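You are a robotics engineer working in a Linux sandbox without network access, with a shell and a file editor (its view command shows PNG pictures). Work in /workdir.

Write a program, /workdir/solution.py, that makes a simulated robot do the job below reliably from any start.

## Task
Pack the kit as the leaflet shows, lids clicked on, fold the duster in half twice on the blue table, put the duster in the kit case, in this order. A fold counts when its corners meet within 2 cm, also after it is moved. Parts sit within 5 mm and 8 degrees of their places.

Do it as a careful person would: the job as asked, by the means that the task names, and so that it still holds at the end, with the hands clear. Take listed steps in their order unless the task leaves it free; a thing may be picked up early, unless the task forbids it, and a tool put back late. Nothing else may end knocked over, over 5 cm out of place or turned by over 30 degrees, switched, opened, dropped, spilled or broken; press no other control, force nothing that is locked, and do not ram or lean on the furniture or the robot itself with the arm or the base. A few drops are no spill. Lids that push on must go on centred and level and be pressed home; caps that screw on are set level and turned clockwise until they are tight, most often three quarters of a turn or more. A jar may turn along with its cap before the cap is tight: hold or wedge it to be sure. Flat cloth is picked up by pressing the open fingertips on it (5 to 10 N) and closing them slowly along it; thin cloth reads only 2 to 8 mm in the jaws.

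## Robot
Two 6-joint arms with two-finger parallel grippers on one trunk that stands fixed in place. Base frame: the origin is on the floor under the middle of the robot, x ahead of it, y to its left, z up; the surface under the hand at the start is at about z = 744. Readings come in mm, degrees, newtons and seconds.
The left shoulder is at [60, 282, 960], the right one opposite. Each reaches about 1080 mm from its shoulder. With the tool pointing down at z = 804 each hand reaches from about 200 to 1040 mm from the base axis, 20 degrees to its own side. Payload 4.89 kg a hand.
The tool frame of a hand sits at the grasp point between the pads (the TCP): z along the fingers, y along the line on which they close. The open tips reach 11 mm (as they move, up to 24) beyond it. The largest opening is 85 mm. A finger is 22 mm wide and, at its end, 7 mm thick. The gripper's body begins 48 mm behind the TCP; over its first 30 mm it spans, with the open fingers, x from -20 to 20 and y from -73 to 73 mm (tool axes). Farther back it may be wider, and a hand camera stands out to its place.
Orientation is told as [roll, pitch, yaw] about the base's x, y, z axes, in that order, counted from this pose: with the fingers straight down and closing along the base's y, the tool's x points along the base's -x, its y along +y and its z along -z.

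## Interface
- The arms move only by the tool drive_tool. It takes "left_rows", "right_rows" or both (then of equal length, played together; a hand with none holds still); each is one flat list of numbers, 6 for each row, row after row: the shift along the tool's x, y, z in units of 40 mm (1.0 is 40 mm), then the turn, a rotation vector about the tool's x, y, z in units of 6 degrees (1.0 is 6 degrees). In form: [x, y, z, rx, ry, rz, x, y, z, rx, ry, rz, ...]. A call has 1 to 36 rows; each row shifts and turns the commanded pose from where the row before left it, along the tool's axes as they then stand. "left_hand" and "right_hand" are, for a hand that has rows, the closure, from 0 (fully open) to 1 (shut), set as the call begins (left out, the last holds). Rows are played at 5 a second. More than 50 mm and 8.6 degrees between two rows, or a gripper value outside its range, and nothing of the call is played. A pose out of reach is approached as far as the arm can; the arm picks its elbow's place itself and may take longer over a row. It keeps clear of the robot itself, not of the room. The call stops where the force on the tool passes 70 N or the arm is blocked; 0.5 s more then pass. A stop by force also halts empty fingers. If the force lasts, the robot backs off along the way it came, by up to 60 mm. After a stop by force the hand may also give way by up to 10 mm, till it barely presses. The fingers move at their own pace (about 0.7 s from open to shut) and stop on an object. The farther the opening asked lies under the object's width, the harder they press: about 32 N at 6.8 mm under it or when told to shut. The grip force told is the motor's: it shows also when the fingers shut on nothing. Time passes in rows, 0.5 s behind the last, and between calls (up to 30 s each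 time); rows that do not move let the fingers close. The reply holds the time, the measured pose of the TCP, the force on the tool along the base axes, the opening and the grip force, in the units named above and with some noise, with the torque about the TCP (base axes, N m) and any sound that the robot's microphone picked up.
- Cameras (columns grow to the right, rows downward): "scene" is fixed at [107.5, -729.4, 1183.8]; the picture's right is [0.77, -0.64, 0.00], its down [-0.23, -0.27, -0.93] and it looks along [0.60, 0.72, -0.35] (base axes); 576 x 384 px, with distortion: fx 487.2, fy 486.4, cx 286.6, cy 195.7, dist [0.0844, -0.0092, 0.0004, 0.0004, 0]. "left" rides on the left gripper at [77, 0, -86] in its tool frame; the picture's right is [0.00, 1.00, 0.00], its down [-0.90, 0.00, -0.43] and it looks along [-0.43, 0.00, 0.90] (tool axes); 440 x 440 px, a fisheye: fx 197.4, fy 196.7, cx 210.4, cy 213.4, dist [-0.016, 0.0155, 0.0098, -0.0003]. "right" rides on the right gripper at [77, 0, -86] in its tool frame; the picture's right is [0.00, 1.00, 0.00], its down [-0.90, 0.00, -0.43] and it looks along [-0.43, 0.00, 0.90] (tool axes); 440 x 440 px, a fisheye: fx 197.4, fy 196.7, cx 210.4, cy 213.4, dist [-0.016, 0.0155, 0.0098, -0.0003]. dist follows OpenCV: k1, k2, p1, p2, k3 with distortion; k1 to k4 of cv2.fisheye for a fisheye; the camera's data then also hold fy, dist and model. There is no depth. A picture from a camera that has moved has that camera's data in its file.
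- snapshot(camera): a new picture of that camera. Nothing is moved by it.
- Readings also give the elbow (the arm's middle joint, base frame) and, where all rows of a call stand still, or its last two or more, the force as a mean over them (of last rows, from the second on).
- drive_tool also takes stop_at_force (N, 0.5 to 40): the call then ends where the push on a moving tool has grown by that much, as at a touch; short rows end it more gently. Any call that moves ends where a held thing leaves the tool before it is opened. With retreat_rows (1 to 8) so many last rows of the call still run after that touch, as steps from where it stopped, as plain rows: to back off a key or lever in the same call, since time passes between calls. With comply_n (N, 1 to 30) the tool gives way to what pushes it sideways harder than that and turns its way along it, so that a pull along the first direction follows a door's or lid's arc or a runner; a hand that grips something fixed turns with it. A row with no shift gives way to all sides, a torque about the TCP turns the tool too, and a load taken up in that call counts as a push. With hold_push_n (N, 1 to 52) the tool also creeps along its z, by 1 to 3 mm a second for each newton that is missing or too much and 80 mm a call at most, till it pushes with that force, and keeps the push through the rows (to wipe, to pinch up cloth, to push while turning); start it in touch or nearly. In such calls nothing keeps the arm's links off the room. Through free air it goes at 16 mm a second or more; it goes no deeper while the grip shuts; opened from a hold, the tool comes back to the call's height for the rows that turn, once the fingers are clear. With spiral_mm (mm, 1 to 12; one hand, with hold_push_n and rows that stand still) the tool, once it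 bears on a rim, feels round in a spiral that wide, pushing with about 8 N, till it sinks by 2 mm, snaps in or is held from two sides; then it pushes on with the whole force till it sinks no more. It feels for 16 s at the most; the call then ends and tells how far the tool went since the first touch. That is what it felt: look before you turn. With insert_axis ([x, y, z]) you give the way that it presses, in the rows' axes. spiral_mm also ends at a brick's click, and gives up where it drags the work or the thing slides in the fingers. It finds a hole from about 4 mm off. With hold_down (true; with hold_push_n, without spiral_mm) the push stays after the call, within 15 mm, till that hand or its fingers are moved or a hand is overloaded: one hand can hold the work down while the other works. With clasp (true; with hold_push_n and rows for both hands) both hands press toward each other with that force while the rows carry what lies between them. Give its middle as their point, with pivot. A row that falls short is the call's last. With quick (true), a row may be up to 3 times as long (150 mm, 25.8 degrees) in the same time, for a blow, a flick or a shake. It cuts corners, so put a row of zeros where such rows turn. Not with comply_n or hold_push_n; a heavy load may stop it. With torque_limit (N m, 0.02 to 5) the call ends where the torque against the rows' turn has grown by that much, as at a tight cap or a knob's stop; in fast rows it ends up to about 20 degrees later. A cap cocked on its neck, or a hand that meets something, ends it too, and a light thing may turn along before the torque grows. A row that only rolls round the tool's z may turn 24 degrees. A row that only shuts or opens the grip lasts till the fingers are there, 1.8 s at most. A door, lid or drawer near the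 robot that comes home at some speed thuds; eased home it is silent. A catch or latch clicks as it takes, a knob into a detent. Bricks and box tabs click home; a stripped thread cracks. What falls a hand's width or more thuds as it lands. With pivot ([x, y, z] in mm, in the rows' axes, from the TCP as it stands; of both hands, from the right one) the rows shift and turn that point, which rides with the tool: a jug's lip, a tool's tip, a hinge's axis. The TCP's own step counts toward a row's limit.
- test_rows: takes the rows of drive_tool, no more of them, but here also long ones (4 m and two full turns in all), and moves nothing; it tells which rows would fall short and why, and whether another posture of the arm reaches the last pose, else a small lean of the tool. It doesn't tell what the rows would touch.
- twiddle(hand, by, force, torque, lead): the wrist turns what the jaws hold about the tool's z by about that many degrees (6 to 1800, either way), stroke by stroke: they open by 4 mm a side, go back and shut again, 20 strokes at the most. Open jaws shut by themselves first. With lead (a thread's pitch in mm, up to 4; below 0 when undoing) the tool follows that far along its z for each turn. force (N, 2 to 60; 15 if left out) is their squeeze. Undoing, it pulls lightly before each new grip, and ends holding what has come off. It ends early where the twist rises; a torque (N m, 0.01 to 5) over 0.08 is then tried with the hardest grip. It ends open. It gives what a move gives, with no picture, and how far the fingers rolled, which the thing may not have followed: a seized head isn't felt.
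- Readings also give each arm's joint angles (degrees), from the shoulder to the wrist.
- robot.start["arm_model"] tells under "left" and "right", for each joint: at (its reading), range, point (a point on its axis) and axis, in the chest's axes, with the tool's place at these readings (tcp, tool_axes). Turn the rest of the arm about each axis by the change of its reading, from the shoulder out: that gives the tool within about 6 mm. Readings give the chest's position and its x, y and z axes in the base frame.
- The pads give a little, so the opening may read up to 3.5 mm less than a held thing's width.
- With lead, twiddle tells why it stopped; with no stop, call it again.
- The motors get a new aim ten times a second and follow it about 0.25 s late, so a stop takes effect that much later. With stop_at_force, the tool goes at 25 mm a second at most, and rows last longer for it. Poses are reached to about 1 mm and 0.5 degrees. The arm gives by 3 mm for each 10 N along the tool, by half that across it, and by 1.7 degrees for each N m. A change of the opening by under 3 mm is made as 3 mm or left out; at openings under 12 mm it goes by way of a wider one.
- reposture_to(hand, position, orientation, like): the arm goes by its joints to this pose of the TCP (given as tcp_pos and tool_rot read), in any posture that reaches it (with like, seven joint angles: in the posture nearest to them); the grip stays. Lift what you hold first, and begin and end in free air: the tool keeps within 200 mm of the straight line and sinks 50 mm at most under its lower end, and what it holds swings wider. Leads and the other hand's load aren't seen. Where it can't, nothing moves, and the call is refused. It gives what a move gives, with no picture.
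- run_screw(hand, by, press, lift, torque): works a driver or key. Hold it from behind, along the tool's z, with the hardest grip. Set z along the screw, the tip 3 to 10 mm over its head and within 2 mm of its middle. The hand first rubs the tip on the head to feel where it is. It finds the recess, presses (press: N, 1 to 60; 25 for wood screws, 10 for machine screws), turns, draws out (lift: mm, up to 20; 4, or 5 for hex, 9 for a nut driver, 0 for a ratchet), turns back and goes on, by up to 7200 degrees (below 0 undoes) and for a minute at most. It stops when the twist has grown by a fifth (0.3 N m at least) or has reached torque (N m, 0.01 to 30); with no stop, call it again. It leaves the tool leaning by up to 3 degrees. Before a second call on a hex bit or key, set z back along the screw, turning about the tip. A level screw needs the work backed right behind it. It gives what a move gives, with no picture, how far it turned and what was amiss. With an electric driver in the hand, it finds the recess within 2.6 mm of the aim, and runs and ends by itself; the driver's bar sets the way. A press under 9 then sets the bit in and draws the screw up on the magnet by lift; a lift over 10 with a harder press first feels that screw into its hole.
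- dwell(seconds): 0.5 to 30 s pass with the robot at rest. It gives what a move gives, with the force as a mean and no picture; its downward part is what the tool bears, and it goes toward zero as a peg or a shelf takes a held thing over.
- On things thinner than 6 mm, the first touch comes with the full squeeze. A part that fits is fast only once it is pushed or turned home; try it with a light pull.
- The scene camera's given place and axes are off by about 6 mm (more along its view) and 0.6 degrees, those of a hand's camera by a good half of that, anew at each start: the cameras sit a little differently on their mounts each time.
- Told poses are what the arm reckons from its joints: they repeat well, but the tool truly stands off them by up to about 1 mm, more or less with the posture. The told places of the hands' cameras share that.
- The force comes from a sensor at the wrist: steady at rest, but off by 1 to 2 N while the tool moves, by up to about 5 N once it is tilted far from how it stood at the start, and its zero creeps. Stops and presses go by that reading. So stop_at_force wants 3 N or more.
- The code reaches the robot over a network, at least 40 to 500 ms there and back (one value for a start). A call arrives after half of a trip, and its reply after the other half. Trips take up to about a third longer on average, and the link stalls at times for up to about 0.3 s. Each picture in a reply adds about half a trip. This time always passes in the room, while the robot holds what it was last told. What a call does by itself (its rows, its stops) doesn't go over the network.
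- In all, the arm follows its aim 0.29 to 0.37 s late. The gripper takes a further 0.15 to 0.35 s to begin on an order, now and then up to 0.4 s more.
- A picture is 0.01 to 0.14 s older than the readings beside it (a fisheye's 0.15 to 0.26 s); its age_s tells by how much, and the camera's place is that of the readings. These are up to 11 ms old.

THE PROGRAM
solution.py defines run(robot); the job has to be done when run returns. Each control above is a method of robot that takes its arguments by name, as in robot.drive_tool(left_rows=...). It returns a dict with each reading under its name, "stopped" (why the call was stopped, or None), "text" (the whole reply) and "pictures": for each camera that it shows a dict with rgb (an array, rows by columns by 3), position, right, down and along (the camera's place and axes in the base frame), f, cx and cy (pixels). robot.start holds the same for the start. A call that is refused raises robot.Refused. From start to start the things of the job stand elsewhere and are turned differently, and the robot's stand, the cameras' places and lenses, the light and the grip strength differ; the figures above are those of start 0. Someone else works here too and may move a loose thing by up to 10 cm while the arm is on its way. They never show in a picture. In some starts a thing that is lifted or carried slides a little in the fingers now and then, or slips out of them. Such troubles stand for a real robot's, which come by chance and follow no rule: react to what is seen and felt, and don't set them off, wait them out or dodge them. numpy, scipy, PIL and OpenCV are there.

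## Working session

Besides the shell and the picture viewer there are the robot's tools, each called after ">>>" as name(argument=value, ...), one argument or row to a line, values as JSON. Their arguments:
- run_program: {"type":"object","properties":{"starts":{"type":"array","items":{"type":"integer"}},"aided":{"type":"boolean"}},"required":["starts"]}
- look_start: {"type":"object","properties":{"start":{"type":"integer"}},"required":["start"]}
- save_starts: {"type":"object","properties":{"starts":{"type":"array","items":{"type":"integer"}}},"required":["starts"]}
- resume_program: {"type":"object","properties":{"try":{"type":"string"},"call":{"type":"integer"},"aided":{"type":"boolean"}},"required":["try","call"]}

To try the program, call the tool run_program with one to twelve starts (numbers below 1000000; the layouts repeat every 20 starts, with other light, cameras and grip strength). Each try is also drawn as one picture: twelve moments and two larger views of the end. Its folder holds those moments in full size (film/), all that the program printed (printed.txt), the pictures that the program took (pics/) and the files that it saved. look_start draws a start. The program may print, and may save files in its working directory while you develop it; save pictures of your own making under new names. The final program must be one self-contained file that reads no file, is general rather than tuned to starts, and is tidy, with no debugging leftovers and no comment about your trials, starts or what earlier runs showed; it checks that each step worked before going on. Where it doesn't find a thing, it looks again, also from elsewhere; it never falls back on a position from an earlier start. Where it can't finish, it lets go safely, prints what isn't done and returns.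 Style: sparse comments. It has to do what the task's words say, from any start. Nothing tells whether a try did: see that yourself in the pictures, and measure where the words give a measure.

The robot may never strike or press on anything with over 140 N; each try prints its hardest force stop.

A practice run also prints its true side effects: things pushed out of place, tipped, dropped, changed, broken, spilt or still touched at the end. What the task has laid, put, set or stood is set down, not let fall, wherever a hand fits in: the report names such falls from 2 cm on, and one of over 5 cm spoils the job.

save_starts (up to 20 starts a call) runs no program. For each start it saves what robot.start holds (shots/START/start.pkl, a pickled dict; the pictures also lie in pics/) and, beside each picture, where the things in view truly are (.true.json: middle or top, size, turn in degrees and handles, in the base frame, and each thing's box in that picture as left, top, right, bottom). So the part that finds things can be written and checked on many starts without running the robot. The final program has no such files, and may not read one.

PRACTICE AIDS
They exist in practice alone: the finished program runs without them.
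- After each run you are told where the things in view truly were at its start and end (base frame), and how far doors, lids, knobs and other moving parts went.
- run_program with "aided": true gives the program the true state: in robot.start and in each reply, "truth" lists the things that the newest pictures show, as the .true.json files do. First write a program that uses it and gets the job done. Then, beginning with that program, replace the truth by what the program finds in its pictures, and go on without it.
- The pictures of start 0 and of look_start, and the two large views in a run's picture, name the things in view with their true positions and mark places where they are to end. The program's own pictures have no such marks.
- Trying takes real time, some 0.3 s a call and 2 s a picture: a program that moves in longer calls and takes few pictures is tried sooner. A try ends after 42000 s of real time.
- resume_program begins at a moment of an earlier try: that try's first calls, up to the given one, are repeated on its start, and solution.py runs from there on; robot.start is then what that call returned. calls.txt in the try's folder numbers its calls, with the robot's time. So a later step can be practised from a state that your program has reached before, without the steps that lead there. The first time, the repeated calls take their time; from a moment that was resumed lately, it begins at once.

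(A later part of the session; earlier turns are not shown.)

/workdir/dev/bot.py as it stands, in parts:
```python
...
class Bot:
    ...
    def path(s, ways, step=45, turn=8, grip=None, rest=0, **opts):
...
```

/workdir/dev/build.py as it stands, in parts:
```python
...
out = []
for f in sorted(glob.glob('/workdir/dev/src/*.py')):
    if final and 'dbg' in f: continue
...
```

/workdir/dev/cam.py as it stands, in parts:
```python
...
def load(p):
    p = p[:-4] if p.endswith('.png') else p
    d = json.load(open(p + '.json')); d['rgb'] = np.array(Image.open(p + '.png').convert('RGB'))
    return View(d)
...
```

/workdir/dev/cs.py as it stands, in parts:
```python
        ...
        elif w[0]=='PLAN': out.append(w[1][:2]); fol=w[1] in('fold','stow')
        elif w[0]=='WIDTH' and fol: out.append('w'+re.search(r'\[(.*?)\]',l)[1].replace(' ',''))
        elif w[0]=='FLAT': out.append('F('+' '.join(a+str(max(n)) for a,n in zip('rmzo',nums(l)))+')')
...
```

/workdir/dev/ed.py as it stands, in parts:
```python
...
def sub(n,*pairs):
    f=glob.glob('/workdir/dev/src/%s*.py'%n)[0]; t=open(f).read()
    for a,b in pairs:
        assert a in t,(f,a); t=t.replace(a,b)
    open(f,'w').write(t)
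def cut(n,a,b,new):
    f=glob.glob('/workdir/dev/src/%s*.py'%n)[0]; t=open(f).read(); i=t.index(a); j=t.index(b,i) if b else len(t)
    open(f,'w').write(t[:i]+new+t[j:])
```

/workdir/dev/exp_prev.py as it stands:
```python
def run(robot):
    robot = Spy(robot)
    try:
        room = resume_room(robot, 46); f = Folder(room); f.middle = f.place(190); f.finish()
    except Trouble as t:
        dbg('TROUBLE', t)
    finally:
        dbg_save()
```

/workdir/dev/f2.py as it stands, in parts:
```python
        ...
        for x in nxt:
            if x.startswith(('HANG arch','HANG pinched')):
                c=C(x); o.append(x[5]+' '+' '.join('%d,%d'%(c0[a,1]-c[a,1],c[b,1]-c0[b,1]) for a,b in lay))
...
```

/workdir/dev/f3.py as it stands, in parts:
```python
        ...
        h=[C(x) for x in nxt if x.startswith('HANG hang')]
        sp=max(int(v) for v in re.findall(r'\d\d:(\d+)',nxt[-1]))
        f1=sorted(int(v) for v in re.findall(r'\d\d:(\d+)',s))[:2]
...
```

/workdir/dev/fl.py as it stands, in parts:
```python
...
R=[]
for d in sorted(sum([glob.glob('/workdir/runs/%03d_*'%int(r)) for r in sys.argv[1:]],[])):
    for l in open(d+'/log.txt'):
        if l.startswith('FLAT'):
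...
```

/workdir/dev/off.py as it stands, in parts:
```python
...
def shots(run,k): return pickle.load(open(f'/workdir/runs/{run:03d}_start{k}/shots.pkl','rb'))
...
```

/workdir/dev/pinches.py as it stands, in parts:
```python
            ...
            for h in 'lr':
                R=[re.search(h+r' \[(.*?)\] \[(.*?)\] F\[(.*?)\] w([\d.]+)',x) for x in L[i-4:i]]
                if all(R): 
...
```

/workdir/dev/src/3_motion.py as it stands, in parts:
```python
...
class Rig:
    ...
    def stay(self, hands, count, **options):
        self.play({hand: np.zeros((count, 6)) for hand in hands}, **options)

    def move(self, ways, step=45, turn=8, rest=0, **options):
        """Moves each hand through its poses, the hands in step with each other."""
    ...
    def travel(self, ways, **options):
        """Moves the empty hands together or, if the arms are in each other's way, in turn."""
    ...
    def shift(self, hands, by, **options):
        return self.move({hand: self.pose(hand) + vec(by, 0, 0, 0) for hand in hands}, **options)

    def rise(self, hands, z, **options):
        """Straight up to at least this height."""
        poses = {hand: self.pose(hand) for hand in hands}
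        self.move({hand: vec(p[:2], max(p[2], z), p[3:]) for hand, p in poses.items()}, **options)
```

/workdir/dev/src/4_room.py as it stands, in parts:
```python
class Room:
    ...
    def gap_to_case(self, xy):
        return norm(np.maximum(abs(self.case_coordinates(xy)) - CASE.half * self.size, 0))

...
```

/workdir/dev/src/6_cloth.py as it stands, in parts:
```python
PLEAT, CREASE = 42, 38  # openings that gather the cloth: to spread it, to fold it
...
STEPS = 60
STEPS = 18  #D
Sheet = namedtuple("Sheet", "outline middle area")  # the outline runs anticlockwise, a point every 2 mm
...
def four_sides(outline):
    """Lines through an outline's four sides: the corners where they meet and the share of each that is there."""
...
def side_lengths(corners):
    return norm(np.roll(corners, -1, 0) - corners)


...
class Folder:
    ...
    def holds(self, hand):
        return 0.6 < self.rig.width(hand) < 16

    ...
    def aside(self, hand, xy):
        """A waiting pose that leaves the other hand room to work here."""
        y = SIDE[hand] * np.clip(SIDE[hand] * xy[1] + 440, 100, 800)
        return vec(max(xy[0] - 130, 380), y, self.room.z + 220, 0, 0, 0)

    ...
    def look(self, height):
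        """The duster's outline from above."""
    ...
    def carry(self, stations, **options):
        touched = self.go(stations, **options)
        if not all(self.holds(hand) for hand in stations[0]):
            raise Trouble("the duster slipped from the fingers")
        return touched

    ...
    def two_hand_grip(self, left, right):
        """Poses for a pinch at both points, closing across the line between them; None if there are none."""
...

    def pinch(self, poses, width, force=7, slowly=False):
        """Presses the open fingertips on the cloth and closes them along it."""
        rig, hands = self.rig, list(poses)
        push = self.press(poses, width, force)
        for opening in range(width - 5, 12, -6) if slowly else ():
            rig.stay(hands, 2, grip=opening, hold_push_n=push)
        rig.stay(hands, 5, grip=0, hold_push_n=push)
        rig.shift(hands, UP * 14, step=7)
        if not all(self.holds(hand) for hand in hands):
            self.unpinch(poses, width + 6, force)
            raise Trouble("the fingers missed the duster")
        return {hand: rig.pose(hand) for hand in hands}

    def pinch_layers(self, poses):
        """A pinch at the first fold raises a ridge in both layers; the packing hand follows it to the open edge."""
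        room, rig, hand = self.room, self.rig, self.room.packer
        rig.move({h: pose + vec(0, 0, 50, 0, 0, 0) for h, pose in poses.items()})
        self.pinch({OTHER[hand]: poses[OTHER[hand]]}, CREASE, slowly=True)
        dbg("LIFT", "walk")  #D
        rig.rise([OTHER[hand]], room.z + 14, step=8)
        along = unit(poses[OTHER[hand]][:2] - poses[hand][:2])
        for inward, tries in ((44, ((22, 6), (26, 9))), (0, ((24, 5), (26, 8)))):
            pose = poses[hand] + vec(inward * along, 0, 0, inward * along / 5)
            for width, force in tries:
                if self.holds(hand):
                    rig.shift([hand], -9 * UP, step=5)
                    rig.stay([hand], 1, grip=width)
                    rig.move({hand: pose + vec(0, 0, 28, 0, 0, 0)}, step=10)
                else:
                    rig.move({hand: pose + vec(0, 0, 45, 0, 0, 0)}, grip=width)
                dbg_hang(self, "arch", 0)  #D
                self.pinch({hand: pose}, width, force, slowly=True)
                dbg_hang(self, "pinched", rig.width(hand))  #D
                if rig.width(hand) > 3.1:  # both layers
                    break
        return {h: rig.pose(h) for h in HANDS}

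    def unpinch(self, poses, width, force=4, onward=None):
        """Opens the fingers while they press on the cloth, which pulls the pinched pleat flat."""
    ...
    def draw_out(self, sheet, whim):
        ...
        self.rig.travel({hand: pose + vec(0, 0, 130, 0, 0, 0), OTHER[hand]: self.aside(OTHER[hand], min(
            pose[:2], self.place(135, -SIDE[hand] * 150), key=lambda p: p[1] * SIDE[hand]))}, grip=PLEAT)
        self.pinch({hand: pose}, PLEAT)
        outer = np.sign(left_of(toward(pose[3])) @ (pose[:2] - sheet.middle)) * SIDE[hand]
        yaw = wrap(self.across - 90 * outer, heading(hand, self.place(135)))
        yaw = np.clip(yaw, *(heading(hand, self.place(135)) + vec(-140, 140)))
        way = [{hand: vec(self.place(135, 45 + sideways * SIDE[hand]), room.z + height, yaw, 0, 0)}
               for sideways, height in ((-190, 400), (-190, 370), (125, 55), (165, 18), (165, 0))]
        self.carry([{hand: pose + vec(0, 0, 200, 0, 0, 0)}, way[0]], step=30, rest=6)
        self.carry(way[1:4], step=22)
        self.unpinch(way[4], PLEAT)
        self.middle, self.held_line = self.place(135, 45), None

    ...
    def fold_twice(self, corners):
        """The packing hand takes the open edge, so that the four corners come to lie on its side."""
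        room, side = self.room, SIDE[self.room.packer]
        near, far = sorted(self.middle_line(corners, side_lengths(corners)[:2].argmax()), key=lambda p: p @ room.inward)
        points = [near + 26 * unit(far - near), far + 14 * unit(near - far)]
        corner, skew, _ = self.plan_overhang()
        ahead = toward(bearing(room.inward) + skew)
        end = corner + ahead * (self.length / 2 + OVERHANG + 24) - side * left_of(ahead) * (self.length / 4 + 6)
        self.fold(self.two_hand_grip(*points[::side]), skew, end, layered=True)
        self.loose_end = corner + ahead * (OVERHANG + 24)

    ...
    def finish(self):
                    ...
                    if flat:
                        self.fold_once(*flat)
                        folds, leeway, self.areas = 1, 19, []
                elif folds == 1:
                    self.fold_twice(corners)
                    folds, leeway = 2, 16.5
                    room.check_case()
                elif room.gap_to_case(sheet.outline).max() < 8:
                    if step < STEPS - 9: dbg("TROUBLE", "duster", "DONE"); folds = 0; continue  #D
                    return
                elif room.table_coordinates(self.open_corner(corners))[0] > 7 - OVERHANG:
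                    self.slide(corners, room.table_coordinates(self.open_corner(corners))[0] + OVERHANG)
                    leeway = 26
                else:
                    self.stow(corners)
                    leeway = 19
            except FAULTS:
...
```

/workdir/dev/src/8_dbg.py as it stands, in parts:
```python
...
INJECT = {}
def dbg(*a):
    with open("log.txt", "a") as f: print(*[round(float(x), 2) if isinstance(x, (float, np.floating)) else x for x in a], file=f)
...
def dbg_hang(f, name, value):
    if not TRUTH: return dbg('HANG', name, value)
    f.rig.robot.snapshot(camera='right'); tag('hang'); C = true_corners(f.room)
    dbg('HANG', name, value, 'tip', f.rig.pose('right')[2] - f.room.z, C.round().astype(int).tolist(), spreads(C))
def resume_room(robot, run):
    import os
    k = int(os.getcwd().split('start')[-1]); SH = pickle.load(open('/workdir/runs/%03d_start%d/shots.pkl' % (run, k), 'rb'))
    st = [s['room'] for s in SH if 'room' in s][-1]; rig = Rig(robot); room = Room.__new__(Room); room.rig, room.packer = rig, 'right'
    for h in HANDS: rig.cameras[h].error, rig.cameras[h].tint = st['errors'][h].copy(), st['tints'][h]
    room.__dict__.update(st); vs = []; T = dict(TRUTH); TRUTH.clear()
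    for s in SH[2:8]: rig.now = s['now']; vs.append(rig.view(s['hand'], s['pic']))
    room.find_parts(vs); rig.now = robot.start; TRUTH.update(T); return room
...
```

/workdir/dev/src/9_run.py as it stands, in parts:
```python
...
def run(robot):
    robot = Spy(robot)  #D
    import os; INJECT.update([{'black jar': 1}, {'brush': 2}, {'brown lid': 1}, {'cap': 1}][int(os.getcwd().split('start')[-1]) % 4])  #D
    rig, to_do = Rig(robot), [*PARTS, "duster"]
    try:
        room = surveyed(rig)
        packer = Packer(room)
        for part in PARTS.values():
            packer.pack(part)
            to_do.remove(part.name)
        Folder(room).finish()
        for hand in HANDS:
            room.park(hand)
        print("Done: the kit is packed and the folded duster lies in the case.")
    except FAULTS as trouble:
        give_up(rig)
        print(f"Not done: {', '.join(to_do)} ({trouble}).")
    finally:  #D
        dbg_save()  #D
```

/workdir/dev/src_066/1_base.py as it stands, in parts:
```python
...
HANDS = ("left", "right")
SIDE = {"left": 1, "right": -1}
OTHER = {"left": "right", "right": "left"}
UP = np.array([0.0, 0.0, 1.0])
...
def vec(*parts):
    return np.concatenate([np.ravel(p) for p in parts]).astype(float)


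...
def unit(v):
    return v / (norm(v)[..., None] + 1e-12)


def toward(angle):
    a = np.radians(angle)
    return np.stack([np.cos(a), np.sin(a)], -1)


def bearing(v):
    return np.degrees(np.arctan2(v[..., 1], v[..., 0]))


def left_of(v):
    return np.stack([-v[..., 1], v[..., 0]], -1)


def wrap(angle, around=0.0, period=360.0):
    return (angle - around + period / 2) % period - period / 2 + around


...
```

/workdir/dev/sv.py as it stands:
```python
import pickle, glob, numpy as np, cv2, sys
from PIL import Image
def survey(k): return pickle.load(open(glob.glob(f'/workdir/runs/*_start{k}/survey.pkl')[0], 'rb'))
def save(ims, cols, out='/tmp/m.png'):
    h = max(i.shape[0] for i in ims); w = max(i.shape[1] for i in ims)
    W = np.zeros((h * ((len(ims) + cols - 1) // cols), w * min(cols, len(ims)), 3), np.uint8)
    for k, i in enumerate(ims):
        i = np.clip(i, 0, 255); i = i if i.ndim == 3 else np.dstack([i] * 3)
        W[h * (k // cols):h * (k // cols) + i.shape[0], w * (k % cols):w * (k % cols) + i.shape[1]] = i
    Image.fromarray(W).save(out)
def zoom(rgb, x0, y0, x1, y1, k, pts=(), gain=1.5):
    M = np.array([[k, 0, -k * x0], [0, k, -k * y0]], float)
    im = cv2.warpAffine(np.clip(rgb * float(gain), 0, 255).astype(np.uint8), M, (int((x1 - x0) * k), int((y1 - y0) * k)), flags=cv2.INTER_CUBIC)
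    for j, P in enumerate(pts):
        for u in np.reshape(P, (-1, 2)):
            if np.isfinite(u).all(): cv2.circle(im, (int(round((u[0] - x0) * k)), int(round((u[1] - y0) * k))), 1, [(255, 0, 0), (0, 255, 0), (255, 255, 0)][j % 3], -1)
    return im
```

```bash
cd /workdir; cat > dev/arch.py <<'EOF'
"""arch.py RUN.. : per fold 2: widths and forces at the pinches; first 'arch' pictures"""
import sys,pickle,cv2,numpy as np,re,glob
from sv import save
rows=[]
for d in sorted(sum([glob.glob('/workdir/runs/%03d_*'%int(r)) for r in sys.argv[1:]],[])):
    L=open(d+'/log.txt').read().split('\n'); SH=None
    for i,l in enumerate(L):
        if not l.startswith('LIFT'): continue
        SH=SH or pickle.load(open(d+'/shots.pkl','rb'))
        n=[x for x in L[:i] if x.startswith('SHEET')][-1].split()[1]; ws=[]; im=None; res=999
        plan=[x for x in L[:i] if x.startswith('PLAN')][-1]; P=[[round(float(v)) for v in g.split()] for g in re.findall(r'\[(.*?)\]',plan)]
        for j in range(i,len(L)):
            if L[j].startswith('HANG arch') and im is None:
                p=SH[int(L[j-1].split()[0][1:])]['pic']; cx,cy=int(p['cx']),int(p['cy']); im=cv2.resize(np.asarray(p['rgb'],np.uint8)[cy-115:cy+45,cx-70:cx+70],None,fx=1.6,fy=1.6,interpolation=cv2.INTER_CUBIC)
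            if L[j].startswith('HANG pinched'): ws.append(L[j].split()[2])
            if L[j].startswith('SHEET'): res=max(int(x) for x in re.findall(r'\d\d:(\d+)',L[j])); break
        name=d[14:].replace('_start','/')+'/'+n; cv2.putText(im,'%s %d'%(name[4:],res),(2,14),0,.5,(255,255,255))
        rows.append((res,name,'left',[re.search(r' w([\d.]+)',x)[1] for x in L[i-2:i]],'right',ws,'lean',P[0][3:],P[1][4:],im))
rows.sort(key=lambda r:r[0])
for r in rows: print(*[str(x).replace("'","") for x in r[:-1]])
save([r[-1] for r in rows[:8]+rows[-8:]],8)
EOF
cd dev; python3 arch.py 65 67
```

```text
7 065/143/17 left [3.6, 3.6] right [4.0, 4.8] lean [-176, -18, -1] [18, 1]
8 065/116/4 left [5.1, 5.1] right [4.4, 6.5] lean [5, -18, -1] [18, 1]
8 065/126/5 left [4.0, 4.0] right [4.0, 5.9] lean [-175, -18, -2] [18, 2]
8 067/222/5 left [3.2, 3.2] right [3.6, 4.0] lean [-4, -18, 1] [18, -1]
8 067/224/4 left [3.6, 3.6] right [7.2, 6.0] lean [7, -18, -2] [18, 2]
9 065/143/6 left [5.5, 5.1] right [4.4, 6.1] lean [-176, -18, -1] [18, 1]
9 067/220/5 left [5.9, 5.9] right [4.0, 4.0] lean [3, -18, -1] [18, 1]
11 065/161/5 left [3.1, 2.7] right [3.5, 3.5] lean [-184, -17, 1] [17, -1]
12 065/122/5 left [4.8, 4.8] right [4.0, 4.4] lean [-4, -18, 1] [18, -1]
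12 065/128/5 left [3.2, 3.2] right [6.5, 4.0] lean [-3, -18, 1] [18, -1]
13 065/126/16 left [5.9, 5.9] right [4.0, 4.0] lean [-175, -18, -2] [18, 2]
13 065/130/4 left [4.8, 4.4] right [3.6, 4.8] lean [-2, -18, 1] [18, -1]
13 067/223/5 left [5.2, 5.2] right [3.5, 3.8] lean [-176, -18, -1] [18, 1]
14 067/213/5 left [6.8, 3.4] right [5.3, 5.3] lean [3, -18, -1] [18, 1]
14 067/219/12 left [3.1, 3.1] right [3.6, 4.4] lean [-178, -18, -1] [18, 1]
15 065/134/17 left [6.0, 3.6] right [7.3, 4.4] lean [-180, -18, 0] [18, 0]
15 067/215/5 left [6.8, 6.0] right [3.6, 4.4] lean [-185, -17, 2] [17, -2]
15 067/215/13 left [6.5, 3.1] right [3.9, 4.4] lean [-186, -17, 2] [17, -2]
15 067/221/5 left [3.7, 3.7] right [4.1, 6.5] lean [-183, -18, 1] [18, -1]
16 065/128/18 left [4.8, 4.8] right [6.1, 4.4] lean [-3, -18, 1] [18, -1]
17 065/131/14 left [4.9, 4.3] right [4.3, 4.3] lean [-178, -18, -1] [18, 1]
23 067/224/14 left [5.5, 5.3] right [3.6, 4.3] lean [8, -17, -2] [17, 2]
25 065/124/6 left [4.0, 3.6] right [6.8, 4.4] lean [6, -17, -2] [17, 2]
31 065/131/8 left [4.1, 4.1] right [4.1, 2.7] lean [-178, -18, -1] [18, 1]
95 065/122/13 left [5.2, 2.8] right [2.0, 2.8] lean [-4, -18, 1] [18, -1]
125 067/214/6 left [1.9, 1.9] right [1.9, 1.9] lean [-180, -18, 0] [18, 0]
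149 067/222/14 left [3.6, 2.3] right [2.0, 2.0, 2.3, 2.0] lean [-4, -17, 1] [17, -1]
198 067/218/10 left [4.3, 1.9] right [1.9, 1.9, 2.4, 2.4] lean [3, -18, -1] [18, 1]
265 067/216/6 left [2.0, 2.0] right [2.0, 2.4, 2.4, 3.6] lean [5, -18, -1] [18, 1]
999 067/218/17 left [3.5, 3.5] right [4.3, 2.4, 2.4] lean [3, -18, -1] [18, 1]
```

View /tmp/m.png

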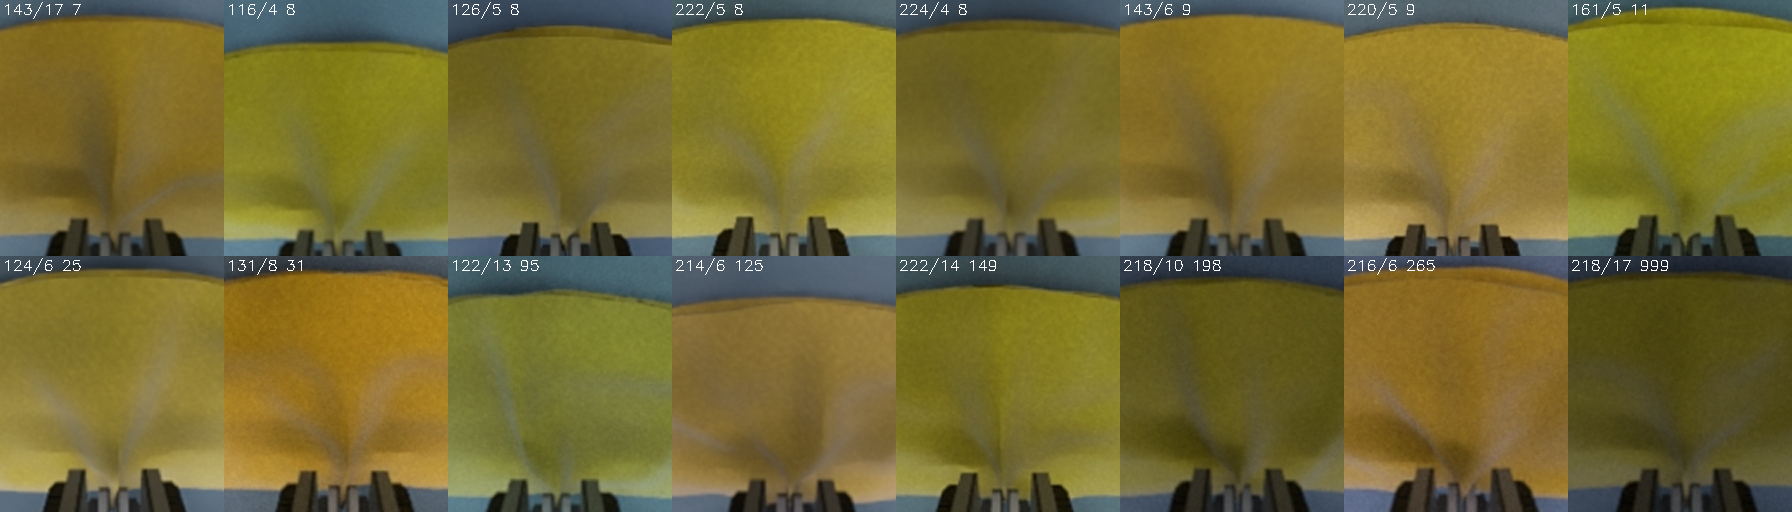

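```bash
cd /workdir/dev; cp -r src src_067; cat > /tmp/e.py <<'EOF'
import sys; sys.path.insert(0,'/workdir/dev')
from ed import *
cut('6','        self.pinch({OTHER[hand]: poses[OTHER[hand]]}, CREASE','        return {h: rig.pose(h) for h in HANDS}','''        self.pinch({OTHER[hand]: poses[OTHER[hand]]}, 44, slowly=True, least=3)
        dbg("LIFT", "walk")  #D
        rig.rise([OTHER[hand]], room.z + 14, step=8)
        along = unit(poses[OTHER[hand]][:2] - poses[hand][:2])
        for inward, width, force in ((44, 22, 6), (0, 24, 5)):
            pose = poses[hand] + vec(inward * along, 0, 0, inward * along / 5)
            if self.holds(hand):
                rig.shift([hand], -9 * UP, step=5)
                rig.stay([hand], 1, grip=width)
                rig.move({hand: pose + vec(0, 0, 28, 0, 0, 0)}, step=10)
            else:
                rig.move({hand: pose + vec(0, 0, 45, 0, 0, 0)}, grip=width)
            dbg_hang(self, "arch", 0)  #D
            self.pinch({hand: pose}, width, force, slowly=True)
            dbg_hang(self, "pinched", rig.width(hand))  #D
''')
sub('6',('''for h, pose in poses.items()})
        self.pinch({OTHER''','''for h, pose in poses.items()}, grip=44)
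        self.pinch({OTHER'''),
('def pinch(self, poses, width, force=7, slowly=False):','def pinch(self, poses, width, force=7, slowly=False, least=0):'),
('''        if not all(self.holds(hand) for hand in hands):
            self.unpinch''','''        if not all(self.holds(hand) and rig.width(hand) > least for hand in hands):
            self.unpinch'''),
('''        self.carry([{hand: pose + vec(0, 0, 200, 0, 0, 0)}, way[0]], step=30, rest=6)
''','''        lift = [pose + vec(0, 0, 200, 0, 0, 0)]
        if room.gap_to_case(sheet.middle) < 50:  # it must hang clear of the kit before it leaves the case
            lift = [vec(p[:2], room.z + 510, p[3:]) for p in (pose, way[0][hand])]
        self.carry([{hand: p} for p in lift] + way[:1], step=30, rest=6)
'''),
('STEPS = 18  #D','STEPS = 14  #D'),
('''        room, side = self.room, SIDE[self.room.packer]
''','''        room, side = self.room, SIDE[self.room.packer]
        corners = dbg_trials(self, corners)  #D
'''),('if step < STEPS - 9: dbg','if step < STEPS - 3: dbg'))
sub('9',("""    import os; INJECT.update([{'black jar': 1}, {'brush': 2}, {'brown lid': 1}, {'cap': 1}][int(os.getcwd().split('start')[-1]) % 4])  #D
""",""))
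open('/workdir/dev/src/8_dbg.py','a').write('''def dbg_trials(f, corners):
    import os
    room, rig, k = f.room, f.rig, int(os.getcwd().split('start')[-1])
    if INJECT.get('tried'): return corners
    INJECT['tried'] = 1
    for end in (0, 1):
        a, b = sorted(sorted(corners, key=lambda p: p @ room.inward)[2:], key=lambda p: p @ left_of(room.inward))[::1 - 2 * end]
        along = unit(b - a); inward = toward(wrap(bearing(along) + 90, bearing(-room.inward), 180)); out = []
        for width, force, off in (((38, 44)[(end + k) % 2], 7, 4 * (1 - 2 * (k // 2 % 2))), (44, 7, 0), (46, 11, 0)):
            p = a + along * (1.5 + f.length / 4 + off) + 14 * inward
            poses = f.two_hand_grip(p, p + 107 * inward)
            if not poses: break
            pose = poses['left']
            rig.travel({'left': pose + vec(0, 0, 150, 0, 0, 0), 'right': f.aside('right', p)}, grip=width)
            try: f.pinch({'left': pose}, width, force, slowly=True)
            except Trouble: out.append((width, off, 0)); continue
            w = rig.width('left'); out.append((width, off, w))
            f.unpinch({'left': pose}, width + 6, force)
            if w > 3: break
        dbg('TRIAL', end, out)
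        corners = four_sides(f.look(180).outline)[0]; dbg('AFTER', side_lengths(corners), f.length)
    return corners
''')
EOF
python3 /tmp/e.py; cp exp_prev.py exp.py; python3 build.py exp; python3 dry.py 46 85 0 1 2 3 4 5 6 7 7 7 8 9 10 11 11; grep -E 'TRIAL|AFTER|SHAPE' /tmp/dry_start85/log.txt | cut -c1-80; python3 build.py
```

```text
1823 lines
532
TROUBLE the duster is not folded and in the case
    1349.5 r [687.8,
SHAPE 0 [288.39  20.44 362.45 232.39] [1.   0.54 0.04 1.01] [ 3.42 15.64  6.51  
SHAPE 0 [278.49 289.63 264.61 295.53] [1.   0.5  0.99 1.01] [5.57 2.8  5.1  4.52
SHAPE 0 [280.92 289.65 279.91 294.9 ] [1.01 0.54 0.98 1.01] [5.84 0.81 5.16 6.14
SHAPE 0 [146.74 296.43 150.97 302.25] [1.01 1.01 1.01 0.5 ] [3.6  1.8  1.45 9.06
SHAPE 0 [152.25 147.89 151.27 152.8 ] [1.02 1.02 1.   1.  ] [7.17 2.17 3.22 2.1 
SHAPE 0 [155.07 147.88 148.15 154.59] [1.03 1.01 1.   1.02] [8.16 2.1  2.36 1.05
SHAPE 0 [147.95 148.38 151.51 150.8 ] [1.02 1.   1.   1.02] [3.19 4.04 2.24 8.87
SHAPE 0 [147.21 147.88 152.73 151.15] [1.01 1.   1.01 1.02] [2.93 3.3  2.46 8.98
SHAPE 0 [147.21 147.88 152.73 151.15] [1.01 1.   1.01 1.02] [2.93 3.3  2.46 8.98
SHAPE 0 [147.21 147.88 152.73 151.15] [1.01 1.   1.01 1.02] [2.93 3.3  2.46 8.98
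SHAPE 0 [147.21 147.88 152.73 151.15] [1.01 1.   1.01 1.02] [2.93 3.3  2.46 8.98
SHAPE 0 [147.21 147.88 152.73 151.15] [1.01 1.   1.01 1.02] [2.93 3.3  2.46 8.98
SHAPE 0 [147.21 147.88 152.73 151.15] [1.01 1.   1.01 1.02] [2.93 3.3  2.46 8.98
SHAPE 0 [147.21 147.88 152.73 151.15] [1.01 1.   1.01 1.02] [2.93 3.3  2.46 8.98
1857 lines
```

```bash
cd /workdir; ls; ls dev dev/src; wc -l dev/src/* solution.py
```

```text
dev
pics
runs
shots
solution.py
start0
dev:
__pycache__
a.py
arch.py
bot.py
build.py
cal24.pkl
callat.py
cam.py
cl0.py
cs.py
dry.py
ed.py
ex.sh
ex2.sh
exp.py
exp036.py
exp042.py
exp043.py
exp055.py
exp056.py
exp_finish.py
exp_fold2.py
exp_prev.py
exp_tumble.py
f2.py
f3.py
fl.py
fx.pkl
mont.py
off.py
pack0.py
peek.py
pin.py
pinches.py
pstat.py
queue.txt
reach.py
sh.py
show.sh
shp.py
src
src_035
src_046
src_057
src_063
src_065
src_066
src_067
st.py
stack.py
startpics.pkl
sv.py
t1.py
t2.py
t3.py
t4.py
t5.py
t6.py
t7.py
t8.py
t9.py
tops.py
vis.py

dev/src:
1_base.py
2_vision.py
3_motion.py
4_room.py
5_pack.py
6_cloth.py
8_dbg.py
9_run.py
   120 dev/src/1_base.py
   249 dev/src/2_vision.py
   182 dev/src/3_motion.py
   183 dev/src/4_room.py
   287 dev/src/5_pack.py
   651 dev/src/6_cloth.py
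   128 dev/src/8_dbg.py
    42 dev/src/9_run.py
  1856 solution.py
  3698 total
```

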